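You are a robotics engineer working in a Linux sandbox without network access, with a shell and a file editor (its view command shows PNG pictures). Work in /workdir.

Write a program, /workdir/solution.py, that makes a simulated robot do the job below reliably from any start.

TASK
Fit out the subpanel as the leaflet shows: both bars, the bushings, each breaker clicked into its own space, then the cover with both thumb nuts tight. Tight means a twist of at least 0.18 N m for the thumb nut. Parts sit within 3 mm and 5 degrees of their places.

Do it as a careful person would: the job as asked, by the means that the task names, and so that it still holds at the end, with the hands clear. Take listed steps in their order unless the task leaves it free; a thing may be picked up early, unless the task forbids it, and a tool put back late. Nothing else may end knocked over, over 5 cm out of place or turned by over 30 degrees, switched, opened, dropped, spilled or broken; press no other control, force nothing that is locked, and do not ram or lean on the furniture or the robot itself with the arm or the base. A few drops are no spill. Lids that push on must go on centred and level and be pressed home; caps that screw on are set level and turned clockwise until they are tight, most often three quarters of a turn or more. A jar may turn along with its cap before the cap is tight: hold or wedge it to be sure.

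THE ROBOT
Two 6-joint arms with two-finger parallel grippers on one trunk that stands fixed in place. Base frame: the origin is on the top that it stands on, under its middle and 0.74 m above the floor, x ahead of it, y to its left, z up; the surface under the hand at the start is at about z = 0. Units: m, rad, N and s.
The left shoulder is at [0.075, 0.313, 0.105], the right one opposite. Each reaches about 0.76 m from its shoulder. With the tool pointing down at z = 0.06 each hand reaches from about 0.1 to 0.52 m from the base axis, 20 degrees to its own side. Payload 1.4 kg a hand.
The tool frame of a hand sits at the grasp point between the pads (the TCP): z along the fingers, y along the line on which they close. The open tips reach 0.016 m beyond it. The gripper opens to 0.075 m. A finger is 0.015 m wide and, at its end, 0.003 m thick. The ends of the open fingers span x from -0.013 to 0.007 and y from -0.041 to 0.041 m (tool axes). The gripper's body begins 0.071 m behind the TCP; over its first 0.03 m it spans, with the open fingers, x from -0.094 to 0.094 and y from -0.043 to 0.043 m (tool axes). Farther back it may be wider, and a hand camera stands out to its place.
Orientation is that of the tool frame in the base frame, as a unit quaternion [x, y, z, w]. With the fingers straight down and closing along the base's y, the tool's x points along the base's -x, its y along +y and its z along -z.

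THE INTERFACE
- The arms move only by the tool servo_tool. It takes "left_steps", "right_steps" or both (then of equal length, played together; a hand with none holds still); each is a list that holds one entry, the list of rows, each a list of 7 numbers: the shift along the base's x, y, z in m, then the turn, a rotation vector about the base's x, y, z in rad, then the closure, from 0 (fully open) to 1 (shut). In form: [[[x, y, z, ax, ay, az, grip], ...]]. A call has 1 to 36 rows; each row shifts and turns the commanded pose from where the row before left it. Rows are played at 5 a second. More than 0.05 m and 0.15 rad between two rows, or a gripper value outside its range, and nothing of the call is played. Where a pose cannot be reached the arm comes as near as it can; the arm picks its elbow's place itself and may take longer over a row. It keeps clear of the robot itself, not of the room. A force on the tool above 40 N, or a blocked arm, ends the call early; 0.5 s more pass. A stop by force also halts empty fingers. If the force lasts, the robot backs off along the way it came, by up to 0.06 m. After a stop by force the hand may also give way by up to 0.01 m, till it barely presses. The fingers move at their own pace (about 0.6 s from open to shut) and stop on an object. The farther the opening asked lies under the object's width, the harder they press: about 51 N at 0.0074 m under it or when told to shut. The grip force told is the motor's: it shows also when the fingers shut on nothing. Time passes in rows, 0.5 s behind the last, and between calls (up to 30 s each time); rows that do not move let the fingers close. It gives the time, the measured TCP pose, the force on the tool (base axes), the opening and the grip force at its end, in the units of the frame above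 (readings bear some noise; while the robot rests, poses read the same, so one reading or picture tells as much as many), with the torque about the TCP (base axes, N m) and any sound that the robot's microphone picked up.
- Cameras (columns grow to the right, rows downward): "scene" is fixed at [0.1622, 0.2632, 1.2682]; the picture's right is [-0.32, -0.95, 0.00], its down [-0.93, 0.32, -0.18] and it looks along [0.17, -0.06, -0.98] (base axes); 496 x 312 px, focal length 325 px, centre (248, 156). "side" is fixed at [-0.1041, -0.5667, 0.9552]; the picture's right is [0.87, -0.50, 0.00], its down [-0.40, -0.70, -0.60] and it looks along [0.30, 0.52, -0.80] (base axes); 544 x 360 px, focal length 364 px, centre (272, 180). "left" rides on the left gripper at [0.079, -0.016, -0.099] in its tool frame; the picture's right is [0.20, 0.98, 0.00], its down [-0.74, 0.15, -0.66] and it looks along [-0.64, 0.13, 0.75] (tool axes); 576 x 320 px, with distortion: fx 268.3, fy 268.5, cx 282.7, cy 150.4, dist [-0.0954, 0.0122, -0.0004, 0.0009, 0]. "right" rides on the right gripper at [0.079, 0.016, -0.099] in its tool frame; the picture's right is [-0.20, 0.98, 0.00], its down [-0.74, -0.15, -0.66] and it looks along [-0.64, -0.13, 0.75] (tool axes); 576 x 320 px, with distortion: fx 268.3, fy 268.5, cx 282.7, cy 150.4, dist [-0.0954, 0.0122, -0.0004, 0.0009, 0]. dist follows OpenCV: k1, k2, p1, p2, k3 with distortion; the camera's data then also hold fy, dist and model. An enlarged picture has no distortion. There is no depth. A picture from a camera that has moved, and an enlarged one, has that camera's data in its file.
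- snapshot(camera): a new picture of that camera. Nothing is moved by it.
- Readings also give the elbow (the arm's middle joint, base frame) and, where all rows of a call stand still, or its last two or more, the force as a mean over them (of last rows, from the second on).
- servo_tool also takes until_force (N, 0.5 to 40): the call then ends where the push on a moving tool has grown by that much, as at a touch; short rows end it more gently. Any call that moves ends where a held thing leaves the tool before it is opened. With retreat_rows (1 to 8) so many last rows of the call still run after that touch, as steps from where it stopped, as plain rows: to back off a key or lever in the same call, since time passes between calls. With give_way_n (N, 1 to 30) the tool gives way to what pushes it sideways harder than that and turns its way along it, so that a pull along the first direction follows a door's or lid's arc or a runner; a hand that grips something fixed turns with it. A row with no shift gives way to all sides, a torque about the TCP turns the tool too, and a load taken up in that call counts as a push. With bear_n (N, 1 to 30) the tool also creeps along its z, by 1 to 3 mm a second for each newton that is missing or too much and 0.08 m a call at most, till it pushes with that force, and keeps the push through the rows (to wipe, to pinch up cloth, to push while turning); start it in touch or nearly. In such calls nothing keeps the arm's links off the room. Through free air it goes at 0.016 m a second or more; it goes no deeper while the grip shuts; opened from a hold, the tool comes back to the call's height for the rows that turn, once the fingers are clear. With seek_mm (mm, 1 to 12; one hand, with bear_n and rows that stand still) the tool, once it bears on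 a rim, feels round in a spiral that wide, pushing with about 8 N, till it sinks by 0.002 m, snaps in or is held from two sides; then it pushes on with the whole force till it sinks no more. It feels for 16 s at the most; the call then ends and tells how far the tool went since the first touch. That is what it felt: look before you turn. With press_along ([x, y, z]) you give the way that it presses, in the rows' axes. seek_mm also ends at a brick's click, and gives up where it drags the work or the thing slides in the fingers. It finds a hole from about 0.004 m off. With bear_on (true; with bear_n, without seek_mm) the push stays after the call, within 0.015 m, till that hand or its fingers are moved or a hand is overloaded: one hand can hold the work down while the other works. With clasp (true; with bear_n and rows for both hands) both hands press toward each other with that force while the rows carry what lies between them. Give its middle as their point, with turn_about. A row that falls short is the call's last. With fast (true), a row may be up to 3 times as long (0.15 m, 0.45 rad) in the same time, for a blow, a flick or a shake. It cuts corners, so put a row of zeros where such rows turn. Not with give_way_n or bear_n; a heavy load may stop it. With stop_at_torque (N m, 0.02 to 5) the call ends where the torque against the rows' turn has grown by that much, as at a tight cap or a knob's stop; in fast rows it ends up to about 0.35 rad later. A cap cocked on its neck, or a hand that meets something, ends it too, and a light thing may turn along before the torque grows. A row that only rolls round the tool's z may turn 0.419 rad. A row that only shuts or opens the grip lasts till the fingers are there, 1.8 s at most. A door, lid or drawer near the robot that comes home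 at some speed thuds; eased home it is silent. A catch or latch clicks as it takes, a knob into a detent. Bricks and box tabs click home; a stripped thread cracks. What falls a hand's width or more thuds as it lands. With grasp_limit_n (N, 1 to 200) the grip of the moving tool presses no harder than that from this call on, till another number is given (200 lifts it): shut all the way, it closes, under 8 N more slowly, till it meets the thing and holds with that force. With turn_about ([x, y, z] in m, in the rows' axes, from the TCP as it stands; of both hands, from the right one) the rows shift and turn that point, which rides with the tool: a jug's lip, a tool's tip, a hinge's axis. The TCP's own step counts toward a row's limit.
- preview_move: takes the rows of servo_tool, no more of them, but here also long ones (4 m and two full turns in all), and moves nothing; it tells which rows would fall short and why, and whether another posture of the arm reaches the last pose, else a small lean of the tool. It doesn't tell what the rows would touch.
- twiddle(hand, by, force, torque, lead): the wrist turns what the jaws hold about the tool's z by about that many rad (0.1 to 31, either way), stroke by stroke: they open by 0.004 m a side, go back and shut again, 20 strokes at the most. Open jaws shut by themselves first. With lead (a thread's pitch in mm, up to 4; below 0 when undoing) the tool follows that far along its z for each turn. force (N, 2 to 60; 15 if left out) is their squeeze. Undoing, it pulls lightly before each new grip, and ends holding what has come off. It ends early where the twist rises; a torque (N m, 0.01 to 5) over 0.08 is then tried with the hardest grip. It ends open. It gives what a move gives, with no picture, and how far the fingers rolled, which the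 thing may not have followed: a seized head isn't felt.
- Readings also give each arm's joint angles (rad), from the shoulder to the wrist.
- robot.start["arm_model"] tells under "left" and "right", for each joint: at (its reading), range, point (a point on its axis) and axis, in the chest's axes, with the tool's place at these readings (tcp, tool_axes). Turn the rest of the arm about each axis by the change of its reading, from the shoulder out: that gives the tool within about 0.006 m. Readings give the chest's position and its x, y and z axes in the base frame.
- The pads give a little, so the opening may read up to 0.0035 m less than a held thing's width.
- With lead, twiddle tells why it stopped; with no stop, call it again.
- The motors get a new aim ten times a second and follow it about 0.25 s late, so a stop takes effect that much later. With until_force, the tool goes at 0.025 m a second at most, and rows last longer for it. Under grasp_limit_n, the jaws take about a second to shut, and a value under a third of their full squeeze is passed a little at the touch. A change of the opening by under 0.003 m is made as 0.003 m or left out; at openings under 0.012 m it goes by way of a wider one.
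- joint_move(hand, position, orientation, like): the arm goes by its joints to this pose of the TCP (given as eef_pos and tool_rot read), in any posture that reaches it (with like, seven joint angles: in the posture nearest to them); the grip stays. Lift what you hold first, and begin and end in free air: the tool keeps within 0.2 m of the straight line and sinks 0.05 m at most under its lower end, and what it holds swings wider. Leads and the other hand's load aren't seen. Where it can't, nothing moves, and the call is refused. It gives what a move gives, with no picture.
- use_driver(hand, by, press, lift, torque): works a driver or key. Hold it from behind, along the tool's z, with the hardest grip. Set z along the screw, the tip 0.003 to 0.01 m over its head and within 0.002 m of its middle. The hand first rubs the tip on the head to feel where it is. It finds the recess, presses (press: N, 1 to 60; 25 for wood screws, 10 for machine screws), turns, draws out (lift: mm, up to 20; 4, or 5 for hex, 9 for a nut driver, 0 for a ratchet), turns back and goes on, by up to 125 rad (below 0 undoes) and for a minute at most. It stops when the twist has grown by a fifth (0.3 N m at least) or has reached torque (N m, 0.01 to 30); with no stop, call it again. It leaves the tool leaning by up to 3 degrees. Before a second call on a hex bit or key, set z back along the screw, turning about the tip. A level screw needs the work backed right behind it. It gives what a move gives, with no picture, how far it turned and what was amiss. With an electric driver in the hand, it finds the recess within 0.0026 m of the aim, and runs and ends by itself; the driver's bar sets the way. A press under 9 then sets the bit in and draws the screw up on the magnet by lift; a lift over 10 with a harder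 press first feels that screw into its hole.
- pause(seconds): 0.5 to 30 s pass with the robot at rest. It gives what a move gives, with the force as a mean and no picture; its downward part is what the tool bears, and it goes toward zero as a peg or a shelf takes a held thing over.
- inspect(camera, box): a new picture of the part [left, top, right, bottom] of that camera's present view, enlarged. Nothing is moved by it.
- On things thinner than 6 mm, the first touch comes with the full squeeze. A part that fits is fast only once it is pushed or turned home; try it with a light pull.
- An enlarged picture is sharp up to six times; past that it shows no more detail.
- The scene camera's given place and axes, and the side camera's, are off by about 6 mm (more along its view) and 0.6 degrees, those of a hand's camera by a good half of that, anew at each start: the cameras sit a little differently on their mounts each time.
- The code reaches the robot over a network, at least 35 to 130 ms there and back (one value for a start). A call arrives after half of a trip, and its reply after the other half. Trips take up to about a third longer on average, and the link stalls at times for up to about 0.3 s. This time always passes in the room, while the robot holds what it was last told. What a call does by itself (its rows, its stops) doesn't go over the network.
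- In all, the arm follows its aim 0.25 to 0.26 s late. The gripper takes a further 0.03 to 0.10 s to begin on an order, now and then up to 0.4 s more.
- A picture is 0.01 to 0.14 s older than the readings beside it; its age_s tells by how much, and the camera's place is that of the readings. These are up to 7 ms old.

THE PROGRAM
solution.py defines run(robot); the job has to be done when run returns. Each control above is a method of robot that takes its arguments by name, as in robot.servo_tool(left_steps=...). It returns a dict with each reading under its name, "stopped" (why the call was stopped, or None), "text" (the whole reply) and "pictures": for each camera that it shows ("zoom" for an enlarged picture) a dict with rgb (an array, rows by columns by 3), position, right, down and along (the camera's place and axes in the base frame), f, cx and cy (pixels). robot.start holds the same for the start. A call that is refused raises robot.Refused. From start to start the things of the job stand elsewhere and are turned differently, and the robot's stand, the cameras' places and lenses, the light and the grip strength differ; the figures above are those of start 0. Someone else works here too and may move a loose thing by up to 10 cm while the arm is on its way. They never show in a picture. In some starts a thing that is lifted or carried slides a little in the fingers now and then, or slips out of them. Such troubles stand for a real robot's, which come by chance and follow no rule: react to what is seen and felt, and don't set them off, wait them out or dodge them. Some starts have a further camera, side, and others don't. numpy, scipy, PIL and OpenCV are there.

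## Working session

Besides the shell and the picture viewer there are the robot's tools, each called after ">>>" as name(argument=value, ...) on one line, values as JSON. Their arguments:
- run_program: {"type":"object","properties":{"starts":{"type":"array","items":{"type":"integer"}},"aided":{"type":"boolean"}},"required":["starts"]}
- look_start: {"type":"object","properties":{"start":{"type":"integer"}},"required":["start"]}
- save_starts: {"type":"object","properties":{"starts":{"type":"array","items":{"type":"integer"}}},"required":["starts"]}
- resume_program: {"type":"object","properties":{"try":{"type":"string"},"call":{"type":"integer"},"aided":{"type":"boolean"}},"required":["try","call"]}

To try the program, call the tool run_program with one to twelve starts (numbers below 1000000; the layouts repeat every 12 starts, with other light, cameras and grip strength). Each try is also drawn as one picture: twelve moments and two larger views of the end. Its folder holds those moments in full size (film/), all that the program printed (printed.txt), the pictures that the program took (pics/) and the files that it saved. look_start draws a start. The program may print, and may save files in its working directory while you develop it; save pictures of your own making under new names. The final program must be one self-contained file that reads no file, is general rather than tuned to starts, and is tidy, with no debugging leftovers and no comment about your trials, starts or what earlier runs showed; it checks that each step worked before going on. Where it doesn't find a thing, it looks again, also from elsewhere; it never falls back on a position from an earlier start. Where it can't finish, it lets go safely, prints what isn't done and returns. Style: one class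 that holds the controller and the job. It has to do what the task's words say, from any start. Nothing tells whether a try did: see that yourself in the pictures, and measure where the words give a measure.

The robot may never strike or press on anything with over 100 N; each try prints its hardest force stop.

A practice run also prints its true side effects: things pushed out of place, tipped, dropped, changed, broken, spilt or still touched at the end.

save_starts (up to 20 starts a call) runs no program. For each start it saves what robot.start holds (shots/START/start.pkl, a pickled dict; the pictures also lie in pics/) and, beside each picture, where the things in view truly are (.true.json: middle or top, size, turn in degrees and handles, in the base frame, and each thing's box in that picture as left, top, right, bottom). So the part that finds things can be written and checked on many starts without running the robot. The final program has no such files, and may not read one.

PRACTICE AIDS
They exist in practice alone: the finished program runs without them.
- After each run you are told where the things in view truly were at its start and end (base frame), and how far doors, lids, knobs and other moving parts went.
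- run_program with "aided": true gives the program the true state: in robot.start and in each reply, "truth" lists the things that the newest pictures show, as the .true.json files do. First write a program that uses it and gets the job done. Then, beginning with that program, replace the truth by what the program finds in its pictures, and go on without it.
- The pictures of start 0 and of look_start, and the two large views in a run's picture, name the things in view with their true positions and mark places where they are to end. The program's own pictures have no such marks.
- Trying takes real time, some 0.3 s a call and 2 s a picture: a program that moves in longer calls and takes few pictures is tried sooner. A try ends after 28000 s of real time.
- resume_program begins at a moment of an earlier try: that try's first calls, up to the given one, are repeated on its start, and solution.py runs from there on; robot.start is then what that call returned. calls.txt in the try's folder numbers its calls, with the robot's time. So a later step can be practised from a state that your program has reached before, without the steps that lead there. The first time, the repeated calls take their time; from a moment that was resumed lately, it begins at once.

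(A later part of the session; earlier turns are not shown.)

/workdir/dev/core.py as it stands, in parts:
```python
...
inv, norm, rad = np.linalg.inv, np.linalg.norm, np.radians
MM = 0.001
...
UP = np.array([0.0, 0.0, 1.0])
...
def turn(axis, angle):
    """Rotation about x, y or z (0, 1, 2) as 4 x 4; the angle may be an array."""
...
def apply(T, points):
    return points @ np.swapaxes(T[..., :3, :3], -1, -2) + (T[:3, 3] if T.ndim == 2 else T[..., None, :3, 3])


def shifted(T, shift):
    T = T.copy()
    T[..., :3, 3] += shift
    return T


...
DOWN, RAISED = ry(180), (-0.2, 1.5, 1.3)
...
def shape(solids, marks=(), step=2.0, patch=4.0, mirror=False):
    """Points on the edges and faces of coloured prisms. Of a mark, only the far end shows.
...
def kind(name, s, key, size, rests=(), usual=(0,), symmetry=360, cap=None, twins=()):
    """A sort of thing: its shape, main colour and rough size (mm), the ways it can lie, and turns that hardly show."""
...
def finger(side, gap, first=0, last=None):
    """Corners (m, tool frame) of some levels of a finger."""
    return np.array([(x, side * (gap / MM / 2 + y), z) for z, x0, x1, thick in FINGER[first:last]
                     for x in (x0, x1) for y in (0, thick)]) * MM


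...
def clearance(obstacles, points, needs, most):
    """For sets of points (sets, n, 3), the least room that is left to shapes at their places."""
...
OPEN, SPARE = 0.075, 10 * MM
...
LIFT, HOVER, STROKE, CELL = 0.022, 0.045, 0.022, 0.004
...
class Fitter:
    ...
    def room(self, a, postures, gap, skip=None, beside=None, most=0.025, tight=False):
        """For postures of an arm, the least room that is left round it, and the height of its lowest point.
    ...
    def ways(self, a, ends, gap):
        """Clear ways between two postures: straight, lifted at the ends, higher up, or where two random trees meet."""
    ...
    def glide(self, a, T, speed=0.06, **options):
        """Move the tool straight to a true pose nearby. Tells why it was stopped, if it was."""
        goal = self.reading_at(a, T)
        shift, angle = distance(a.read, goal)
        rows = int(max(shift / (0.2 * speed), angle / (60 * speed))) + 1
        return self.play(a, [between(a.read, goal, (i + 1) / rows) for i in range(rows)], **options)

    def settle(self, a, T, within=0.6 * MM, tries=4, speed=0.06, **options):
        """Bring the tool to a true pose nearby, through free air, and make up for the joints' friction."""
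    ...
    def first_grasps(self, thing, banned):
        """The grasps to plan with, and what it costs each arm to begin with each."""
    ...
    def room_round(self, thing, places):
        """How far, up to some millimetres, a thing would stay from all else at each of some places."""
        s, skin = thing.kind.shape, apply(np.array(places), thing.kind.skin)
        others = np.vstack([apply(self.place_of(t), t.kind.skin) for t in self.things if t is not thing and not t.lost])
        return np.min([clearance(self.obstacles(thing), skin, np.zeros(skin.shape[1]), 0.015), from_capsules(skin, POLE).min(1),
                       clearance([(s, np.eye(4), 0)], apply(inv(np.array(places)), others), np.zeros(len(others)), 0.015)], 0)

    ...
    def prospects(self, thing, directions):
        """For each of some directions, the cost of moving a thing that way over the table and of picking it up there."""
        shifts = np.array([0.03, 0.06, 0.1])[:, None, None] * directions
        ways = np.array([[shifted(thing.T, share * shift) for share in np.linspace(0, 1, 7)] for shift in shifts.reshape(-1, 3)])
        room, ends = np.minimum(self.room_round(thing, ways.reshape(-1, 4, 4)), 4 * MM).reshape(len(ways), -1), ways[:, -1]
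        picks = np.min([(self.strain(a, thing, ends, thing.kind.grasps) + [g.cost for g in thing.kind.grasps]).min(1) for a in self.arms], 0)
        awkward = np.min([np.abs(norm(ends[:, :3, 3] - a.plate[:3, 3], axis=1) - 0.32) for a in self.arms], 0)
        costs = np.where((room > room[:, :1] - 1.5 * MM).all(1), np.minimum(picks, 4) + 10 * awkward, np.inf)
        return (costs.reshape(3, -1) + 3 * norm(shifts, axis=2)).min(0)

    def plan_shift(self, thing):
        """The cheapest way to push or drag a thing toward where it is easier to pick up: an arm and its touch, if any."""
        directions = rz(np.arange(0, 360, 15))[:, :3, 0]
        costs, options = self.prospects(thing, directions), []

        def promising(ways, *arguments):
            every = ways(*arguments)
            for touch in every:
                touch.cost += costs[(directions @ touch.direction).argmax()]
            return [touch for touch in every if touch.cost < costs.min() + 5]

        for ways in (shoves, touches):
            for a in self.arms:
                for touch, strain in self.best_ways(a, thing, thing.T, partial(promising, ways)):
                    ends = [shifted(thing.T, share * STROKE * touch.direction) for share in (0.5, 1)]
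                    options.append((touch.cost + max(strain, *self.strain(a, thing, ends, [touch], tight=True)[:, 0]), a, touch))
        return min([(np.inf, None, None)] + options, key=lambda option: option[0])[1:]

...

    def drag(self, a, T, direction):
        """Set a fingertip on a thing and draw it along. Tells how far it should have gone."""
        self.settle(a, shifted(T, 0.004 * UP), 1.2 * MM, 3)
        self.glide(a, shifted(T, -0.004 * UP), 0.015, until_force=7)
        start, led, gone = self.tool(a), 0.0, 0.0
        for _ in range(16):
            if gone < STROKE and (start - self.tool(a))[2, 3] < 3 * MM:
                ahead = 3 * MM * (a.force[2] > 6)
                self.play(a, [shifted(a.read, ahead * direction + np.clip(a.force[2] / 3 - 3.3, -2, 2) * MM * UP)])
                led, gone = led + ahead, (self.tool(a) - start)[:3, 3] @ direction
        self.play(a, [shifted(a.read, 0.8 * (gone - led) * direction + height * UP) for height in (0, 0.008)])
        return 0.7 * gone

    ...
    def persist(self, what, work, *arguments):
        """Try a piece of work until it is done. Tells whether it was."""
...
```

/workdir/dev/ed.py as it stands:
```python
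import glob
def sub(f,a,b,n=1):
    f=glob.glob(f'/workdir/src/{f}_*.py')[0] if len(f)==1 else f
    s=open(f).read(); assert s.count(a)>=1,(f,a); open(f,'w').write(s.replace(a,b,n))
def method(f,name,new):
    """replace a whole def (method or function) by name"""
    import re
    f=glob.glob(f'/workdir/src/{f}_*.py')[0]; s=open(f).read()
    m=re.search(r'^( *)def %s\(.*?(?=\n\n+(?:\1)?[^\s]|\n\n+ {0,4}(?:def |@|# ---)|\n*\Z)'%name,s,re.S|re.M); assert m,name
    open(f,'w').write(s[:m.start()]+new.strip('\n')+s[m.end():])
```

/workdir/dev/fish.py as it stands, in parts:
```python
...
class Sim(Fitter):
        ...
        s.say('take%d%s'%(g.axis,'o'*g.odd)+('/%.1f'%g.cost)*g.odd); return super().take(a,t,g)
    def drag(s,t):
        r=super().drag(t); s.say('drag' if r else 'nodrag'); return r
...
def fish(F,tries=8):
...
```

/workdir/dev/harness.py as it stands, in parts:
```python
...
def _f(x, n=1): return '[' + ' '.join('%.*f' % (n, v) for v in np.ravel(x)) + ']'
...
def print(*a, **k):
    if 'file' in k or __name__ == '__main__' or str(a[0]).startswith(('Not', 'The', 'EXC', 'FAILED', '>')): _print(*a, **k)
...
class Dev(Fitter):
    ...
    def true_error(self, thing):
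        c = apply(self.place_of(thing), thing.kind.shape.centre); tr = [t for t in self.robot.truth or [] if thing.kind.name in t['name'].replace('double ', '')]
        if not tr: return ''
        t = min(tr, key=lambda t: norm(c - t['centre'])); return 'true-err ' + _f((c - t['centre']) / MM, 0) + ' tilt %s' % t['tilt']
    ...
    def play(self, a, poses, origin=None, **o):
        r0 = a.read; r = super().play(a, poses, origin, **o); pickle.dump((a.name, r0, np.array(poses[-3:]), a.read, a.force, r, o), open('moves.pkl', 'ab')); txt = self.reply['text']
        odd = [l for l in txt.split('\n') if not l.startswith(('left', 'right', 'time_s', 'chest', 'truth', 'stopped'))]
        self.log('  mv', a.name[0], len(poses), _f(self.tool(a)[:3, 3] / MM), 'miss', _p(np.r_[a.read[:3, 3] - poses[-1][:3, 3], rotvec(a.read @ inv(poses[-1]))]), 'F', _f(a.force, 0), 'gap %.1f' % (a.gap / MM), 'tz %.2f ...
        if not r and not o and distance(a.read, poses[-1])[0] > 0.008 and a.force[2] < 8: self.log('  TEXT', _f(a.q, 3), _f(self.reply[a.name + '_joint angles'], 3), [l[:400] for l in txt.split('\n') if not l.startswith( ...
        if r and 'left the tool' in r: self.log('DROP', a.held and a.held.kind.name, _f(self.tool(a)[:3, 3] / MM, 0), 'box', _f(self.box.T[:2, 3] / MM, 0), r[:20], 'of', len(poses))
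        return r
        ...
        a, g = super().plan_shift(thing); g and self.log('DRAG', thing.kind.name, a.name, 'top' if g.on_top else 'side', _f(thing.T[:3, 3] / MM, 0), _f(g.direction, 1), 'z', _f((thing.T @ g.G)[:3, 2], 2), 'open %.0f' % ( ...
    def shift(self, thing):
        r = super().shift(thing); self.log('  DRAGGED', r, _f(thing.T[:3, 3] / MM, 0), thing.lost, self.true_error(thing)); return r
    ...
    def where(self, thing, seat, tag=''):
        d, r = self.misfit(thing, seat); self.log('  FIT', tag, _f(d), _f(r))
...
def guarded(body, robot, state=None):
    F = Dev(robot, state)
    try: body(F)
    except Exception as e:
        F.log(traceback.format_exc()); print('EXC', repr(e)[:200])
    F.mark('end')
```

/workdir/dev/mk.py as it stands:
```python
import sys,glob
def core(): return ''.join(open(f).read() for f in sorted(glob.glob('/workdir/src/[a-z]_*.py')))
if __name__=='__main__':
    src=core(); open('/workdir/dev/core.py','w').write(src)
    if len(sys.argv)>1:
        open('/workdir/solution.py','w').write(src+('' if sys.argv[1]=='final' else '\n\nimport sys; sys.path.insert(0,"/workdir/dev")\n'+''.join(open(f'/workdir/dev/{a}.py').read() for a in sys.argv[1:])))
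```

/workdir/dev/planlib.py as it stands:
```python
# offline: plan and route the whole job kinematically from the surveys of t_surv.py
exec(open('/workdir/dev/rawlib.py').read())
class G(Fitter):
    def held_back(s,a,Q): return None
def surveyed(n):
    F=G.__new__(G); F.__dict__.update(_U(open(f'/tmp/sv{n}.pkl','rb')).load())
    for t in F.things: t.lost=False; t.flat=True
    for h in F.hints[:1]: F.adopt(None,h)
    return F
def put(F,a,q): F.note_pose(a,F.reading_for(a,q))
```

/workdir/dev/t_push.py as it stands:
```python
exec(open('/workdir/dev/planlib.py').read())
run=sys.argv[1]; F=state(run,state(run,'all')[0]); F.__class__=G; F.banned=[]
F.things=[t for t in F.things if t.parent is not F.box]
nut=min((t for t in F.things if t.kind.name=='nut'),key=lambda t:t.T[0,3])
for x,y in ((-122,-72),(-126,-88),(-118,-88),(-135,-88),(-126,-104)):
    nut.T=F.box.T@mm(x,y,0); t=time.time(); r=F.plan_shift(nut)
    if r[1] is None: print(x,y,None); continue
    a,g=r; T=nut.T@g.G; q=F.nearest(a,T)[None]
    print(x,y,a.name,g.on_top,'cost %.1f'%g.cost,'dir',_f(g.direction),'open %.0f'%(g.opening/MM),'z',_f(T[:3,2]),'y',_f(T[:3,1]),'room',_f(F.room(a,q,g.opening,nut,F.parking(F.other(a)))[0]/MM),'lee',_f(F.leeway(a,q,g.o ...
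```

```bash
cd /workdir/dev; export OMP_NUM_THREADS=1 OPENBLAS_NUM_THREADS=1; cat > /tmp/e1.py <<'EOF'
import sys; sys.path.insert(0,'/workdir/dev')
from ed import *
method('e','touches','''
def touches(k, place, draws, drag=False):
    """Ways to set fingertips on the top of a thing, in the form of grasps, from rows of numbers between -1 and 1.

    A row tells where on the top, how the tool leans and is turned, whether the shut tips or one open finger touch, and
    the way to drag. For that the tips stand behind the middle and point a little ahead, or else the thing would tip.
    """
    s, found = k.shape, []
    top = apply(place, s.spot[s.facing @ place[2, :3] > 0.5])
    top = top[top[:, 2] > top[:, 2].max() - 2 * MM]
    for mode, (opening, sides) in enumerate(((OPEN, (-1,)), (0.0, (-1, 1)), (OPEN, (1,)))):
        rows = draws[np.digitize(draws[:, 5], (-0.33, 0.33)) == mode]
        directions = turn(2, 3.5 * rows[:, 6])[:, :3, 0]
        best = top.mean(0) - drag * np.minimum(0.7 * ((top.mean(0) - top) @ directions.T).max(0), 9 * MM)[:, None] * directions
        wanted = best[:, :2] + rows[:, :2] * np.ptp(top, axis=0)[:2] / 2
        spots = top[norm(wanted[:, None] - top[:, :2], axis=2).argmin(1)]
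        spots += (best - spots) * (0.6 if k.name == "nut" else 0.3)
        tools = turn(0, rows[:, 2]) @ turn(1, rows[:, 3]) @ DOWN @ turn(2, 3.5 * rows[:, 4])
        tips = apply(tools, np.vstack([finger(side, opening, 0, 1) for side in sides]))
        weights = np.exp(-(tips[..., 2:] - tips[..., 2:].min(1, keepdims=True)) / MM)
        tools[:, :3, 3] = spots - (weights * tips).sum(1) / weights.sum(1)
        points = apply(tools, np.vstack([finger(side, opening) for side in (-1, 1)]))
        points[points[..., 2] > top[0, 2] - 1.5 * MM] += UP
        free = clearance([(s, place, 0)], points, np.zeros(points.shape[1]), 0.01) > 6 * MM if len(rows) else []
        costs = 2 * (2 + tools[:, 2, 2]) + norm(spots - best, axis=1) / (0.004 if drag else 0.02) + 5 * opening \\
            + 3 * drag * np.maximum(0.25 - (tools[:, :3, 2] * directions).sum(1), 0)
        found += [NS(G=G, pick=G, opening=opening, direction=direction, cost=cost, draw=row, on_top=True)
                  for G, direction, cost, row in zip(inv(place) @ tools[free], directions[free], costs[free], rows[free])]
    return found
''')
sub('g','for ways in (shoves, touches):','for ways in (shoves, partial(touches, drag=True)):')
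method('h','drag','''
    def drag(self, a, T, direction):
        """Set a fingertip on a thing and draw it along. Tells how far it should have gone."""
        self.settle(a, shifted(T, 0.004 * UP), 1.0 * MM, 3)
        self.glide(a, shifted(T, -0.001 * UP), 0.015, until_force=5)
        self.play(a, [a.read] * 8, bear_n=6, press_along=[0, 0, -1])
        self.play(a, [shifted(a.read, way * direction) for way in np.linspace(0.13, 1.3, 10) * STROKE], bear_n=6, press_along=[0, 0, -1])
        self.play(a, [shifted(a.read, 0.008 * UP)])
        return 0.6 * STROKE
''')
sub('/workdir/dev/fish.py','def drag(','def shift(')
EOF
python3 /tmp/e1.py; grep -n "drag\|shift(" fish.py harness.py | head; python3 mk.py harness full >/dev/null; python3 t_push.py 48_214
```

```text
fish.py:41:    def shift(s,t):
fish.py:42:        r=super().drag(t); s.say('drag' if r else 'nodrag'); return r
harness.py:73:    def plan_shift(self, thing):
harness.py:74:        a, g = super().plan_shift(thing); g and self.log('DRAG', thing.kind.name, a.name, 'top' if g.on_top else 'side', _f(thing.T[:3, 3] / MM, 0), _f(g.direction, 1), 'z', _f((thing.T @ g.G)[:3, 2], 2), 'open %.0f' % (g.opening / MM), 'cost %.2f' % g.cost); return a, g
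harness.py:75:    def shift(self, thing):
harness.py:76:        r = super().shift(thing); self.log('  DRAGGED', r, _f(thing.T[:3, 3] / MM, 0), thing.lost, self.true_error(thing)); return r
-122 -72 right True cost 4.9 dir [0.1 -1.0 0.0] open 75 z [0.2 -0.2 -1.0] y [0.9 0.3 0.2] room [0.4] lee [-3.0] t 5 grasp inf
-126 -88 right False cost 1.9 dir [-0.3 -0.9 0.0] open 37 z [-0.1 -0.1 -1.0] y [1.0 -0.0 -0.1] room [0.6] lee [-2.5] t 5 grasp inf
-118 -88 right False cost 1.9 dir [-0.3 -1.0 0.0] open 38 z [0.1 0.0 -1.0] y [1.0 -0.0 0.1] room [3.5] lee [4.8] t 6 grasp inf
-135 -88 None
-126 -104 right False cost 1.7 dir [-0.2 -1.0 0.0] open 46 z [-0.0 -0.2 -1.0] y [1.0 0.0 -0.0] room [3.2] lee [3.9] t 6 grasp 1.0
```

```bash
cd /workdir/dev; export OMP_NUM_THREADS=1 OPENBLAS_NUM_THREADS=1; sed -i 's/r=super().drag(t); s.say/r=super().shift(t); s.say/' fish.py; cat > /tmp/e1.py <<'EOF'
import sys; sys.path.insert(0,'/workdir/dev')
from ed import *
sub('g','''        room, ends = np.minimum(self.room_round(thing, ways.reshape(-1, 4, 4)), 4 * MM).reshape(len(ways), -1), ways[:, -1]
''','''        room, ends = self.room_round(thing, ways.reshape(-1, 4, 4)).reshape(len(ways), -1), ways[:, -1]
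''')
sub('g','''        costs = np.where((room > room[:, :1] - 1.5 * MM).all(1), np.minimum(picks, 4) + 10 * awkward, np.inf)
''','''        costs = np.minimum(picks, 4) + 10 * awkward + 3 * np.exp(-room[:, 1:].min(1) / (5 * MM))
        costs[(room < np.minimum(room[:, :1], 4 * MM) - 1.5 * MM).any(1)] = np.inf
''')
EOF
python3 /tmp/e1.py; python3 mk.py harness full >/dev/null; python3 t_push.py 48_214; cat full.py; sed -n 1,200p harness.py
```

```text
-122 -72 right True cost 5.1 dir [0.0 -1.0 0.0] open 0 z [-0.0 -0.0 -1.0] y [1.0 -0.1 -0.0] room [0.3] lee [-3.3] t 5 grasp inf
-126 -88 right False cost 2.0 dir [-0.0 -1.0 0.0] open 44 z [-0.1 -0.1 -1.0] y [1.0 -0.0 -0.1] room [0.7] lee [-2.1] t 6 grasp inf
-118 -88 right False cost 2.0 dir [-0.2 -1.0 0.0] open 32 z [0.0 -0.0 -1.0] y [1.0 0.0 0.0] room [2.2] lee [1.4] t 6 grasp inf
-135 -88 None
-126 -104 right False cost 1.9 dir [-0.1 -1.0 0.0] open 49 z [-0.0 -0.2 -1.0] y [1.0 0.0 -0.0] room [2.2] lee [2.4] t 6 grasp 1.0
def body(F):
    persist = F.persist; failed = []
    def go_on(what, work, *args):
        if what.startswith('tight') and failed and 'nut' in failed[-1] or what.endswith('nut') and any('cover' in f for f in failed): return True
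        if not persist(what, work, *args):
            print('FAILED', what); failed.append(what)
            if any(a.held for a in F.arms): persist('withdraw', F.withdraw)
        return True
    F.persist = go_on
    try: F.work()
    finally: del F.persist; F.cal()
def run(robot): guarded(body,robot)
import pickle, time, os, traceback, json
np.set_printoptions(precision=4, suppress=True, linewidth=200)
def _f(x, n=1): return '[' + ' '.join('%.*f' % (n, v) for v in np.ravel(x)) + ']'
def _p(x): return _f(np.asarray(x)[:3] / MM) + _f(np.degrees(np.asarray(x)[3:]))
def _short(k): return ''.join(w[:2] for w in k.name.split())
_print = print
def print(*a, **k):
    if 'file' in k or __name__ == '__main__' or str(a[0]).startswith(('Not', 'The', 'EXC', 'FAILED', '>')): _print(*a, **k)
class Spy:
    def __init__(s, robot): s._r = robot; s.start = robot.start; s.Refused = robot.Refused; s.calls = 0; s.truth = None; s.pics = 0
    def __getattr__(s, name):
        def call(**kw):
            s.calls += 1; r = getattr(s._r, name)(**kw); s.pics += name == 'inspect'
            if r.get('truth') is not None: s.truth = r['truth']
            return r
        return call
class _P(pickle.Pickler):
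    def persistent_id(s, o): return o.name if isinstance(o, NS) and hasattr(o, 'yaws') else None
class _U(pickle.Unpickler):
    def persistent_load(s, n): return KINDS[n]
class Dev(Fitter):
    SAVE, LIMIT, SAME = True, 2600, 6
    def __init__(self, robot, state=None):
        self.out = open('log.txt', 'w'); self.t0 = time.time(); self.shown = None; self.npic = 0; spy = Spy(robot)
        if state:
            d = _U(open(state, 'rb')).load(); spy.calls = d.pop('calls'); self.__dict__.update(d); self.robot = spy; [vars(a).setdefault('astray', False) for a in self.arms]; vars(self).setdefault('rng', np.random.default_rng(0)); vars(self).setdefault('backdrop', None); [vars(t).setdefault('flat', t.parent is None and self.on_table(t.kind, t.T)) for t in self.things]
        else: super().__init__(spy)
    def log(self, *a):
        print('%4d %5.0f' % (self.robot.calls, self.reply.get('time_s', -1)), *a, file=self.out, flush=True)
    def mark(self, tag):
        self.flush(); d = {k: v for k, v in self.__dict__.items() if k not in ('out', 'robot', 'shown', 't0', 'npic', 'persist')}
        d['reply'] = {k: v for k, v in self.reply.items() if k != 'pictures'}; d['calls'] = self.robot.calls
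        _P(open('state_%d.pkl' % self.robot.calls, 'wb')).dump(d); self.log('== MARK', tag, 'real %.0f cpu %.0f pics %d rss %d' % (time.time() - self.t0, time.process_time(), self.robot.pics, __import__('resource').getrusage(0).ru_maxrss / 1000))
    def flush(self):
        if self.shown is not None:
            n, v, marks = self.shown; self.shown = None; sc = 1 if v.source is self.scene else 1.5
            im = cv2.resize(v.rgb[..., ::-1], None, fx=sc, fy=sc, interpolation=cv2.INTER_CUBIC)
            cs, _ = cv2.findContours(v.blind, cv2.RETR_LIST, cv2.CHAIN_APPROX_SIMPLE); cv2.polylines(im, [(c * sc).astype(np.int32) for c in cs], True, (255, 128, 0), 1)
            for uv, col in marks:
                for u in uv: cv2.circle(im, tuple(np.round(((u + .5) * sc - .5) * 8).astype(int)), 5, col, -1, cv2.LINE_AA, 3)
            cv2.putText(im, str(n), (4, 16), 0, 0.55, (255, 0, 255), 2); os.makedirs('ov', exist_ok=True); cv2.imwrite('ov/%d.jpg' % n, im, [cv2.IMWRITE_JPEG_QUALITY, 88])
    def picture(self, source, around=None):
        self.flush(); v = super().picture(source, around); self.shown = (self.robot.calls, v, [])
        self.log('PIC', source.name, 'f %.0f' % v.f)
        if self.SAVE:
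            os.makedirs('raw', exist_ok=True)
            _P(open('raw/%d.pkl' % self.robot.calls, 'wb')).dump(dict(jpg=cv2.imencode('.jpg', v.rgb, [cv2.IMWRITE_JPEG_QUALITY, 97, cv2.IMWRITE_JPEG_SAMPLING_FACTOR, cv2.IMWRITE_JPEG_SAMPLING_FACTOR_444])[1], T=v.T, f=v.f, c=v.c, blind=cv2.imencode('.png', v.blind)[1], source=source.name,
                tool=None if source is self.scene else self.tool(source), gap=getattr(source, 'gap', 0), truth=self.robot.truth,
                things=[(t.kind, self.place_of(t), 'table' if t.parent is None else 'box' if t.parent is self.box else 'hand', (lambda H: H @ self.P @ H.T)(self.sensitivity(v, t))) for t in self.things]))
        return v
    def true_error(self, thing):
        c = apply(self.place_of(thing), thing.kind.shape.centre); tr = [t for t in self.robot.truth or [] if thing.kind.name in t['name'].replace('double ', '')]
        if not tr: return ''
        t = min(tr, key=lambda t: norm(c - t['centre'])); return 'true-err ' + _f((c - t['centre']) / MM, 0) + ' tilt %s' % t['tilt']
    def observe(self, v, thing):
        old, eye = self.place_of(thing), v.T; f = super().observe(v, thing); s = thing.kind.shape
        if distance(old, self.place_of(thing))[1] > 150: self.log('  FLIP', thing.kind.name); return f
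        if f.count:
            w = NS(**{**vars(v), 'T': eye}); self.shown and self.shown[2].append((pixels(w, apply(f.T, s.edge[seen_edges(w, s, f.T, self.covering(w, thing))])), (0, 255, 0) if f.seen else (0, 0, 255)))
            j = getattr(f, 'verdict', None)
            self.log('  obs', _short(thing.kind), 'T' if thing.parent is None else 'B' if thing.parent is self.box else 'H', f.seen, 'n%d m%.2f s%.0f' % (f.count, f.match, getattr(f, 'surprise', -1)), _p(apart(s, f.T, old)), 'j%.2f sh%.2f' % (j.score, j.shown) if j else '', self.true_error(thing))
        return f
    def play(self, a, poses, origin=None, **o):
        r0 = a.read; r = super().play(a, poses, origin, **o); pickle.dump((a.name, r0, np.array(poses[-3:]), a.read, a.force, r, o), open('moves.pkl', 'ab')); txt = self.reply['text']
        odd = [l for l in txt.split('\n') if not l.startswith(('left', 'right', 'time_s', 'chest', 'truth', 'stopped'))]
        self.log('  mv', a.name[0], len(poses), _f(self.tool(a)[:3, 3] / MM), 'miss', _p(np.r_[a.read[:3, 3] - poses[-1][:3, 3], rotvec(a.read @ inv(poses[-1]))]), 'F', _f(a.force, 0), 'gap %.1f' % (a.gap / MM), 'tz %.2f' % self.reply[a.name + '_ft_torque'][2] if 'stop_at_torque' in o else '', o or '', (r or '')[:90], ' '.join(odd)[:300])
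        if not r and not o and distance(a.read, poses[-1])[0] > 0.008 and a.force[2] < 8: self.log('  TEXT', _f(a.q, 3), _f(self.reply[a.name + '_joint angles'], 3), [l[:400] for l in txt.split('\n') if not l.startswith(('left_', 'right_', 'time_s', 'chest', 'truth'))])
        if r and 'left the tool' in r: self.log('DROP', a.held and a.held.kind.name, _f(self.tool(a)[:3, 3] / MM, 0), 'box', _f(self.box.T[:2, 3] / MM, 0), r[:20], 'of', len(poses))
        return r
    def take(self, a, thing, g):
        self.log('TAKE', thing.kind.name, a.name, 'axis', g.axis, 'odd' * g.odd, 'lean %.0f' % np.degrees(np.arccos(np.clip(-(self.place_of(thing) @ g.pick)[2, 2], -1, 1))), _f(self.place_of(thing)[:3, 3] / MM, 0))
        r = super().take(a, thing, g); self.log('  in hand vs grasp', _p(untwist(thing.T @ g.G))) if r else self.log('  REPLAN'); return r
    def plan_shift(self, thing):
        a, g = super().plan_shift(thing); g and self.log('DRAG', thing.kind.name, a.name, 'top' if g.on_top else 'side', _f(thing.T[:3, 3] / MM, 0), _f(g.direction, 1), 'z', _f((thing.T @ g.G)[:3, 2], 2), 'open %.0f' % (g.opening / MM), 'cost %.2f' % g.cost); return a, g
    def shift(self, thing):
        r = super().shift(thing); self.log('  DRAGGED', r, _f(thing.T[:3, 3] / MM, 0), thing.lost, self.true_error(thing)); return r
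    def held_back(self, a, Q):
        r = super().held_back(a, Q); r and self.log('  HELDBACK', r, 'of', len(Q), 'leeway %.1f' % (self.leeway(a, Q, a.gap).min() / MM)); return r
    def put_down(self, a, place):
        self.log('PUT', _f(place[:3, 3] / MM, 0)); super().put_down(a, place)
    def where(self, thing, seat, tag=''):
        d, r = self.misfit(thing, seat); self.log('  FIT', tag, _f(d), _f(r))
    def enter(self, a, seat, entry, height):
        self.where(a.held, seat, 'lined'); super().enter(a, seat, entry, height); self.where(a.held, seat, 'entered')
    def press(self, a, force):
        r = super().press(a, force); self.log('  PRESS', r); return r
    def sits(self, a, thing):
        r = super().sits(a, thing); self.where(thing, thing.seat, 'sits %s' % r); return r
    def tell_from_twins(self, v, thing):
        r = super().tell_from_twins(v, thing); r and self.log('  TWIN', thing.kind.name, _f(self.place_of(thing)[2, :3]), self.true_error(thing)); return r
    def push_home(self, thing):
        self.log('PUSH'); return super().push_home(thing)
    def hand_over(self, thing, parent, place, doubt):
        if parent is thing.parent and parent in self.arms: self.log('  SLID', _p(apart(thing.kind.shape, place, self.place_of(thing))))
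        super().hand_over(thing, parent, place, doubt)
    def adopt(self, v, found):
        self.log('  ADOPT', found.kind.name, _f(found.T[:3, 3] / MM, 0), 'up', _f(found.T[2, :3]), 'score %.2f' % found.score); return super().adopt(v, found)
    def recover(self):
        if self.reply['time_s'] > self.LIMIT: raise TimeoutError('dev limit')
        self.log('RECOVER'); super().recover()
    def persist(self, what, work, *args):
        def logged(*a):
            try: work(*a)
            except Exception as e:
                self.log('!! TROUBLE', what, repr(e)[:300]); seen.append(repr(e))
                if len(seen) >= self.SAME and len(set(seen[-self.SAME:])) == 1: raise StopIteration
                raise
        self.log('STEP', what); seen = []
        try: r = super().persist(what, logged, *args)
        except StopIteration: r = False
        self.mark('done ' + what if r else 'FAILED ' + what); return r
    def cal(self):
        for a in self.arms: l = self.x[a.slot]; self.log('CAL', a.name, _f(np.degrees(l[:10]), 2), _p(l[BASE]), _p(l[MOUNT]))
        self.log('CAL scene', _p(self.x[self.scene.slot]), 'box', _p(untwist(self.box.T)))
def guarded(body, robot, state=None):
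    F = Dev(robot, state)
    try: body(F)
    except Exception as e:
        F.log(traceback.format_exc()); print('EXC', repr(e)[:200])
    F.mark('end')
```

```bash
cd /workdir/dev; cat > x14.py <<'EOF'
def body(F):
    F.persist('finding', F.prepare)
    for t in F.things:
        if t.kind.name == 'nut': print('>', _f(t.T[:3, 3] / MM, 0), t.lost, 'grasp %.1f' % F.first_grasps(t, [])[1].min(), F.true_error(t), 't %.0f' % F.reply['time_s'])
def run(robot): guarded(body, robot)
EOF
python3 mk.py harness x14
```

```text
(no output)
```

>>> run_program(starts=[238,250,262,274,286,298], aided=true)

```text
start 238: the program ran to its end; ended at 410 s after 216 calls; force stops 2, the hardest at 50 N; side effects: none; picture: runs/052_start238/film.png
truly, at the start (base frame, m): neutral bar middle [0.352, 0.245, 0.008], turned 142.0 degrees; ground bar middle [0.574, -0.039, 0.008], turned -7.0 degrees; cable bushing middle [0.511, 0.014, 0.013], turned 105.0 degrees; cable bushing middle [0.42, -0.367, 0.013], turned -109.0 degrees; cable bushing middle [0.449, -0.287, 0.013], turned 121.0 degrees; subpanel cover middle [0.235, 0.011, 0.02], turned -167.0 degrees; orange double breaker middle [0.212, -0.808, 0.025], turned -131.0 degrees; yellow breaker middle [0.292, -0.503, 0.012], turned 175.0 degrees; white breaker middle [0.396, -0.644, 0.012], turned 84.0 degrees; blue breaker middle [0.296, -0.595, 0.012], turned 98.0 degrees; yellow breaker middle [0.355, -0.799, 0.012], turned -64.0 degrees; yellow breaker middle [0.117, -0.697, 0.012], turned 175.0 degrees; white breaker middle [0.099, -0.557, 0.012], turned -104.0 degrees; thumb nut middle [0.123, -0.373, 0.008], turned 149.0 degrees; thumb nut middle [0.43, -0.487, 0.008], turned 102.0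 degrees
truly, at the end (base frame, m): neutral bar middle [0.352, 0.245, 0.008], turned 142.0 degrees; ground bar middle [0.574, -0.039, 0.008], turned -7.0 degrees; cable bushing middle [0.511, 0.014, 0.013], turned 105.0 degrees; cable bushing middle [0.42, -0.367, 0.013], turned -109.0 degrees; cable bushing middle [0.449, -0.287, 0.013], turned 121.0 degrees; subpanel cover middle [0.235, 0.011, 0.02], turned -167.0 degrees; orange double breaker middle [0.212, -0.808, 0.025], turned -131.0 degrees; yellow breaker middle [0.292, -0.503, 0.012], turned 175.0 degrees; white breaker middle [0.396, -0.644, 0.012], turned 84.0 degrees; blue breaker middle [0.296, -0.595, 0.012], turned 98.0 degrees; yellow breaker middle [0.355, -0.799, 0.012], turned -64.0 degrees; yellow breaker middle [0.117, -0.697, 0.012], turned 175.0 degrees; white breaker middle [0.099, -0.557, 0.012], turned -104.0 degrees; thumb nut middle [0.113, -0.412, 0.008], turned 149.0 degrees; thumb nut middle [0.43, -0.487, 0.008], turned 102.0 degrees
> [432 -497 -0] False grasp 0.1 true-err [2 -10 -1] tilt 0 t 410
> [115 -424 0] False grasp 1.1 true-err [2 -12 -0] tilt 0 t 410

start 250: the program ran to its end; ended at 403 s after 191 calls; force stops 0; side effects: none; picture: runs/052_start250/film.png
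truly, at the start (base frame, m): neutral bar middle [0.352, 0.245, 0.008], turned 142.0 degrees; ground bar middle [0.574, -0.039, 0.008], turned -7.0 degrees; cable bushing middle [0.511, 0.014, 0.013], turned 105.0 degrees; cable bushing middle [0.42, -0.367, 0.013], turned -109.0 degrees; cable bushing middle [0.449, -0.287, 0.013], turned 121.0 degrees; subpanel cover middle [0.235, 0.011, 0.02], turned -167.0 degrees; orange double breaker middle [0.212, -0.808, 0.025], turned -131.0 degrees; yellow breaker middle [0.292, -0.503, 0.012], turned 175.0 degrees; white breaker middle [0.396, -0.644, 0.012], turned 84.0 degrees; blue breaker middle [0.296, -0.595, 0.012], turned 98.0 degrees; yellow breaker middle [0.355, -0.799, 0.012], turned -64.0 degrees; yellow breaker middle [0.117, -0.697, 0.012], turned 175.0 degrees; white breaker middle [0.099, -0.557, 0.012], turned -104.0 degrees; thumb nut middle [0.123, -0.373, 0.008], turned 149.0 degrees; thumb nut middle [0.43, -0.487, 0.008], turned 102.0 degrees
truly, at the end (base frame, m): neutral bar middle [0.352, 0.245, 0.008], turned 142.0 degrees; ground bar middle [0.574, -0.039, 0.008], turned -7.0 degrees; cable bushing middle [0.511, 0.014, 0.013], turned 105.0 degrees; cable bushing middle [0.42, -0.367, 0.013], turned -109.0 degrees; cable bushing middle [0.449, -0.287, 0.013], turned 121.0 degrees; subpanel cover middle [0.235, 0.011, 0.02], turned -167.0 degrees; orange double breaker middle [0.212, -0.808, 0.025], turned -131.0 degrees; yellow breaker middle [0.292, -0.503, 0.012], turned 175.0 degrees; white breaker middle [0.396, -0.644, 0.012], turned 84.0 degrees; blue breaker middle [0.296, -0.595, 0.012], turned 98.0 degrees; yellow breaker middle [0.355, -0.799, 0.012], turned -64.0 degrees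; yellow breaker middle [0.117, -0.697, 0.012], turned 175.0 degrees; white breaker middle [0.099, -0.557, 0.012], turned -104.0 degrees; thumb nut middle [0.102, -0.415, 0.008], turned 145.0 degrees; thumb nut middle [0.43, -0.487, 0.008], turned 102.0 degrees
> [432 -497 -0] False grasp 0.1 true-err [2 -10 -1] tilt 0 t 403
> [103 -427 0] False grasp 0.7 true-err [1 -12 -0] tilt 0 t 403

start 262: the program ran to its end; ended at 240 s after 116 calls; force stops 0; side effects: none; picture: runs/052_start262/film.png
truly, at the start (base frame, m): neutral bar middle [0.352, 0.245, 0.008], turned 142.0 degrees; ground bar middle [0.574, -0.039, 0.008], turned -7.0 degrees; cable bushing middle [0.511, 0.014, 0.013], turned 105.0 degrees; cable bushing middle [0.42, -0.367, 0.013], turned -109.0 degrees; cable bushing middle [0.449, -0.287, 0.013], turned 121.0 degrees; subpanel cover middle [0.235, 0.011, 0.02], turned -167.0 degrees; orange double breaker middle [0.212, -0.808, 0.025], turned -131.0 degrees; yellow breaker middle [0.292, -0.503, 0.012], turned 175.0 degrees; white breaker middle [0.396, -0.644, 0.012], turned 84.0 degrees; blue breaker middle [0.296, -0.595, 0.012], turned 98.0 degrees; yellow breaker middle [0.355, -0.799, 0.012], turned -64.0 degrees; yellow breaker middle [0.117, -0.697, 0.012], turned 175.0 degrees; white breaker middle [0.099, -0.557, 0.012], turned -104.0 degrees; thumb nut middle [0.123, -0.373, 0.008], turned 149.0 degrees; thumb nut middle [0.43, -0.487, 0.008], turned 102.0 degrees
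truly, at the end (base frame, m): neutral bar middle [0.352, 0.245, 0.008], turned 142.0 degrees; ground bar middle [0.574, -0.039, 0.008], turned -7.0 degrees; cable bushing middle [0.511, 0.014, 0.013], turned 105.0 degrees; cable bushing middle [0.42, -0.367, 0.013], turned -109.0 degrees; cable bushing middle [0.449, -0.287, 0.013], turned 121.0 degrees; subpanel cover middle [0.235, 0.011, 0.02], turned -167.0 degrees; orange double breaker middle [0.212, -0.808, 0.025], turned -131.0 degrees; yellow breaker middle [0.292, -0.503, 0.012], turned 175.0 degrees; white breaker middle [0.396, -0.644, 0.012], turned 84.0 degrees; blue breaker middle [0.296, -0.595, 0.012], turned 98.0 degrees; yellow breaker middle [0.355, -0.799, 0.012], turned -64.0 degrees; yellow breaker middle [0.117, -0.697, 0.012], turned 175.0 degrees; white breaker middle [0.099, -0.557, 0.012], turned -104.0 degrees; thumb nut middle [0.123, -0.373, 0.008], turned 149.0 degrees; thumb nut middle [0.43, -0.487, 0.008], turned 102.0 degrees
> [431 -486 0] False grasp 0.1 true-err [1 1 -0] tilt 0 t 240
> [124 -369 0] False grasp inf true-err [1 4 -0] tilt 0 t 240

start 274: the program ran to its end; ended at 346 s after 180 calls; force stops 0; side effects: none; picture: runs/052_start274/film.png
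truly, at the start (base frame, m): neutral bar middle [0.352, 0.245, 0.008], turned 142.0 degrees; ground bar middle [0.574, -0.039, 0.008], turned -7.0 degrees; cable bushing middle [0.511, 0.014, 0.013], turned 105.0 degrees; cable bushing middle [0.42, -0.367, 0.013], turned -109.0 degrees; cable bushing middle [0.449, -0.287, 0.013], turned 121.0 degrees; subpanel cover middle [0.235, 0.011, 0.02], turned -167.0 degrees; orange double breaker middle [0.212, -0.808, 0.025], turned -131.0 degrees; yellow breaker middle [0.292, -0.503, 0.012], turned 175.0 degrees; white breaker middle [0.396, -0.644, 0.012], turned 84.0 degrees; blue breaker middle [0.296, -0.595, 0.012], turned 98.0 degrees; yellow breaker middle [0.355, -0.799, 0.012], turned -64.0 degrees; yellow breaker middle [0.117, -0.697, 0.012], turned 175.0 degrees; white breaker middle [0.099, -0.557, 0.012], turned -104.0 degrees; thumb nut middle [0.123, -0.373, 0.008], turned 149.0 degrees; thumb nut middle [0.43, -0.487, 0.008], turned 102.0 degrees
truly, at the end (base frame, m): neutral bar middle [0.352, 0.245, 0.008], turned 142.0 degrees; ground bar middle [0.574, -0.039, 0.008], turned -7.0 degrees; cable bushing middle [0.511, 0.014, 0.013], turned 105.0 degrees; cable bushing middle [0.42, -0.367, 0.013], turned -109.0 degrees; cable bushing middle [0.449, -0.287, 0.013], turned 121.0 degrees; subpanel cover middle [0.235, 0.011, 0.02], turned -167.0 degrees; orange double breaker middle [0.212, -0.808, 0.025], turned -131.0 degrees; yellow breaker middle [0.292, -0.503, 0.012], turned 175.0 degrees; white breaker middle [0.396, -0.644, 0.012], turned 84.0 degrees; blue breaker middle [0.296, -0.595, 0.012], turned 98.0 degrees; yellow breaker middle [0.355, -0.799, 0.012], turned -64.0 degrees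; yellow breaker middle [0.117, -0.697, 0.012], turned 175.0 degrees; white breaker middle [0.099, -0.557, 0.012], turned -104.0 degrees; thumb nut middle [0.11, -0.42, 0.008], turned 157.0 degrees; thumb nut middle [0.43, -0.487, 0.008], turned 102.0 degrees
> [433 -492 -0] False grasp 0.1 true-err [3 -5 -1] tilt 0 t 346
> [113 -427 0] False grasp 0.6 true-err [3 -7 -0] tilt 0 t 346

start 286: the program ran to its end; ended at 382 s after 191 calls; force stops 1, the hardest at 56 N; side effects: none; picture: runs/052_start286/film.png
truly, at the start (base frame, m): neutral bar middle [0.352, 0.245, 0.008], turned 142.0 degrees; ground bar middle [0.574, -0.039, 0.008], turned -7.0 degrees; cable bushing middle [0.511, 0.014, 0.013], turned 105.0 degrees; cable bushing middle [0.42, -0.367, 0.013], turned -109.0 degrees; cable bushing middle [0.449, -0.287, 0.013], turned 121.0 degrees; subpanel cover middle [0.235, 0.011, 0.02], turned -167.0 degrees; orange double breaker middle [0.212, -0.808, 0.025], turned -131.0 degrees; yellow breaker middle [0.292, -0.503, 0.012], turned 175.0 degrees; white breaker middle [0.396, -0.644, 0.012], turned 84.0 degrees; blue breaker middle [0.296, -0.595, 0.012], turned 98.0 degrees; yellow breaker middle [0.355, -0.799, 0.012], turned -64.0 degrees; yellow breaker middle [0.117, -0.697, 0.012], turned 175.0 degrees; white breaker middle [0.099, -0.557, 0.012], turned -104.0 degrees; thumb nut middle [0.123, -0.373, 0.008], turned 149.0 degrees; thumb nut middle [0.43, -0.487, 0.008], turned 102.0 degrees
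truly, at the end (base frame, m): neutral bar middle [0.352, 0.245, 0.008], turned 142.0 degrees; ground bar middle [0.574, -0.039, 0.008], turned -7.0 degrees; cable bushing middle [0.511, 0.014, 0.013], turned 105.0 degrees; cable bushing middle [0.42, -0.367, 0.013], turned -109.0 degrees; cable bushing middle [0.449, -0.287, 0.013], turned 121.0 degrees; subpanel cover middle [0.235, 0.011, 0.02], turned -167.0 degrees; orange double breaker middle [0.212, -0.808, 0.025], turned -131.0 degrees; yellow breaker middle [0.292, -0.503, 0.012], turned 175.0 degrees; white breaker middle [0.396, -0.644, 0.012], turned 84.0 degrees; blue breaker middle [0.296, -0.595, 0.012], turned 98.0 degrees; yellow breaker middle [0.355, -0.799, 0.012], turned -64.0 degrees; yellow breaker middle [0.117, -0.697, 0.012], turned 175.0 degrees; white breaker middle [0.099, -0.557, 0.012], turned -104.0 degrees; thumb nut middle [0.117, -0.409, 0.008], turned 139.0 degrees; thumb nut middle [0.43, -0.487, 0.008], turned 102.0 degrees
> [433 -488 -0] False grasp 0.1 true-err [3 -1 -1] tilt 0 t 382
> [120 -412 0] False grasp 0.8 true-err [3 -3 -0] tilt 0 t 382

start 298: the program ran to its end; ended at 357 s after 142 calls; force stops 0; side effects: none; picture: runs/052_start298/film.png
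truly, at the start (base frame, m): neutral bar middle [0.352, 0.245, 0.008], turned 142.0 degrees; ground bar middle [0.574, -0.039, 0.008], turned -7.0 degrees; cable bushing middle [0.511, 0.014, 0.013], turned 105.0 degrees; cable bushing middle [0.42, -0.367, 0.013], turned -109.0 degrees; cable bushing middle [0.449, -0.287, 0.013], turned 121.0 degrees; subpanel cover middle [0.235, 0.011, 0.02], turned -167.0 degrees; orange double breaker middle [0.212, -0.808, 0.025], turned -131.0 degrees; yellow breaker middle [0.292, -0.503, 0.012], turned 175.0 degrees; white breaker middle [0.396, -0.644, 0.012], turned 84.0 degrees; blue breaker middle [0.296, -0.595, 0.012], turned 98.0 degrees; yellow breaker middle [0.355, -0.799, 0.012], turned -64.0 degrees; yellow breaker middle [0.117, -0.697, 0.012], turned 175.0 degrees; white breaker middle [0.099, -0.557, 0.012], turned -104.0 degrees; thumb nut middle [0.123, -0.373, 0.008], turned 149.0 degrees; thumb nut middle [0.43, -0.487, 0.008], turned 102.0 degrees
truly, at the end (base frame, m): neutral bar middle [0.352, 0.245, 0.008], turned 142.0 degrees; ground bar middle [0.574, -0.039, 0.008], turned -7.0 degrees; cable bushing middle [0.511, 0.014, 0.013], turned 105.0 degrees; cable bushing middle [0.42, -0.367, 0.013], turned -109.0 degrees; cable bushing middle [0.449, -0.287, 0.013], turned 121.0 degrees; subpanel cover middle [0.235, 0.011, 0.02], turned -167.0 degrees; orange double breaker middle [0.212, -0.808, 0.025], turned -131.0 degrees; yellow breaker middle [0.292, -0.503, 0.012], turned 175.0 degrees; white breaker middle [0.396, -0.644, 0.012], turned 84.0 degrees; blue breaker middle [0.296, -0.595, 0.012], turned 98.0 degrees; yellow breaker middle [0.355, -0.799, 0.012], turned -64.0 degrees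; yellow breaker middle [0.117, -0.697, 0.012], turned 175.0 degrees; white breaker middle [0.099, -0.557, 0.012], turned -104.0 degrees; thumb nut middle [0.121, -0.387, 0.008], turned 151.0 degrees; thumb nut middle [0.43, -0.487, 0.008], turned 102.0 degrees
> [431 -491 -0] False grasp 0.1 true-err [1 -4 -1] tilt 0 t 348
> [121 -390 0] False grasp inf true-err [0 -3 -0] tilt 0 t 348
```

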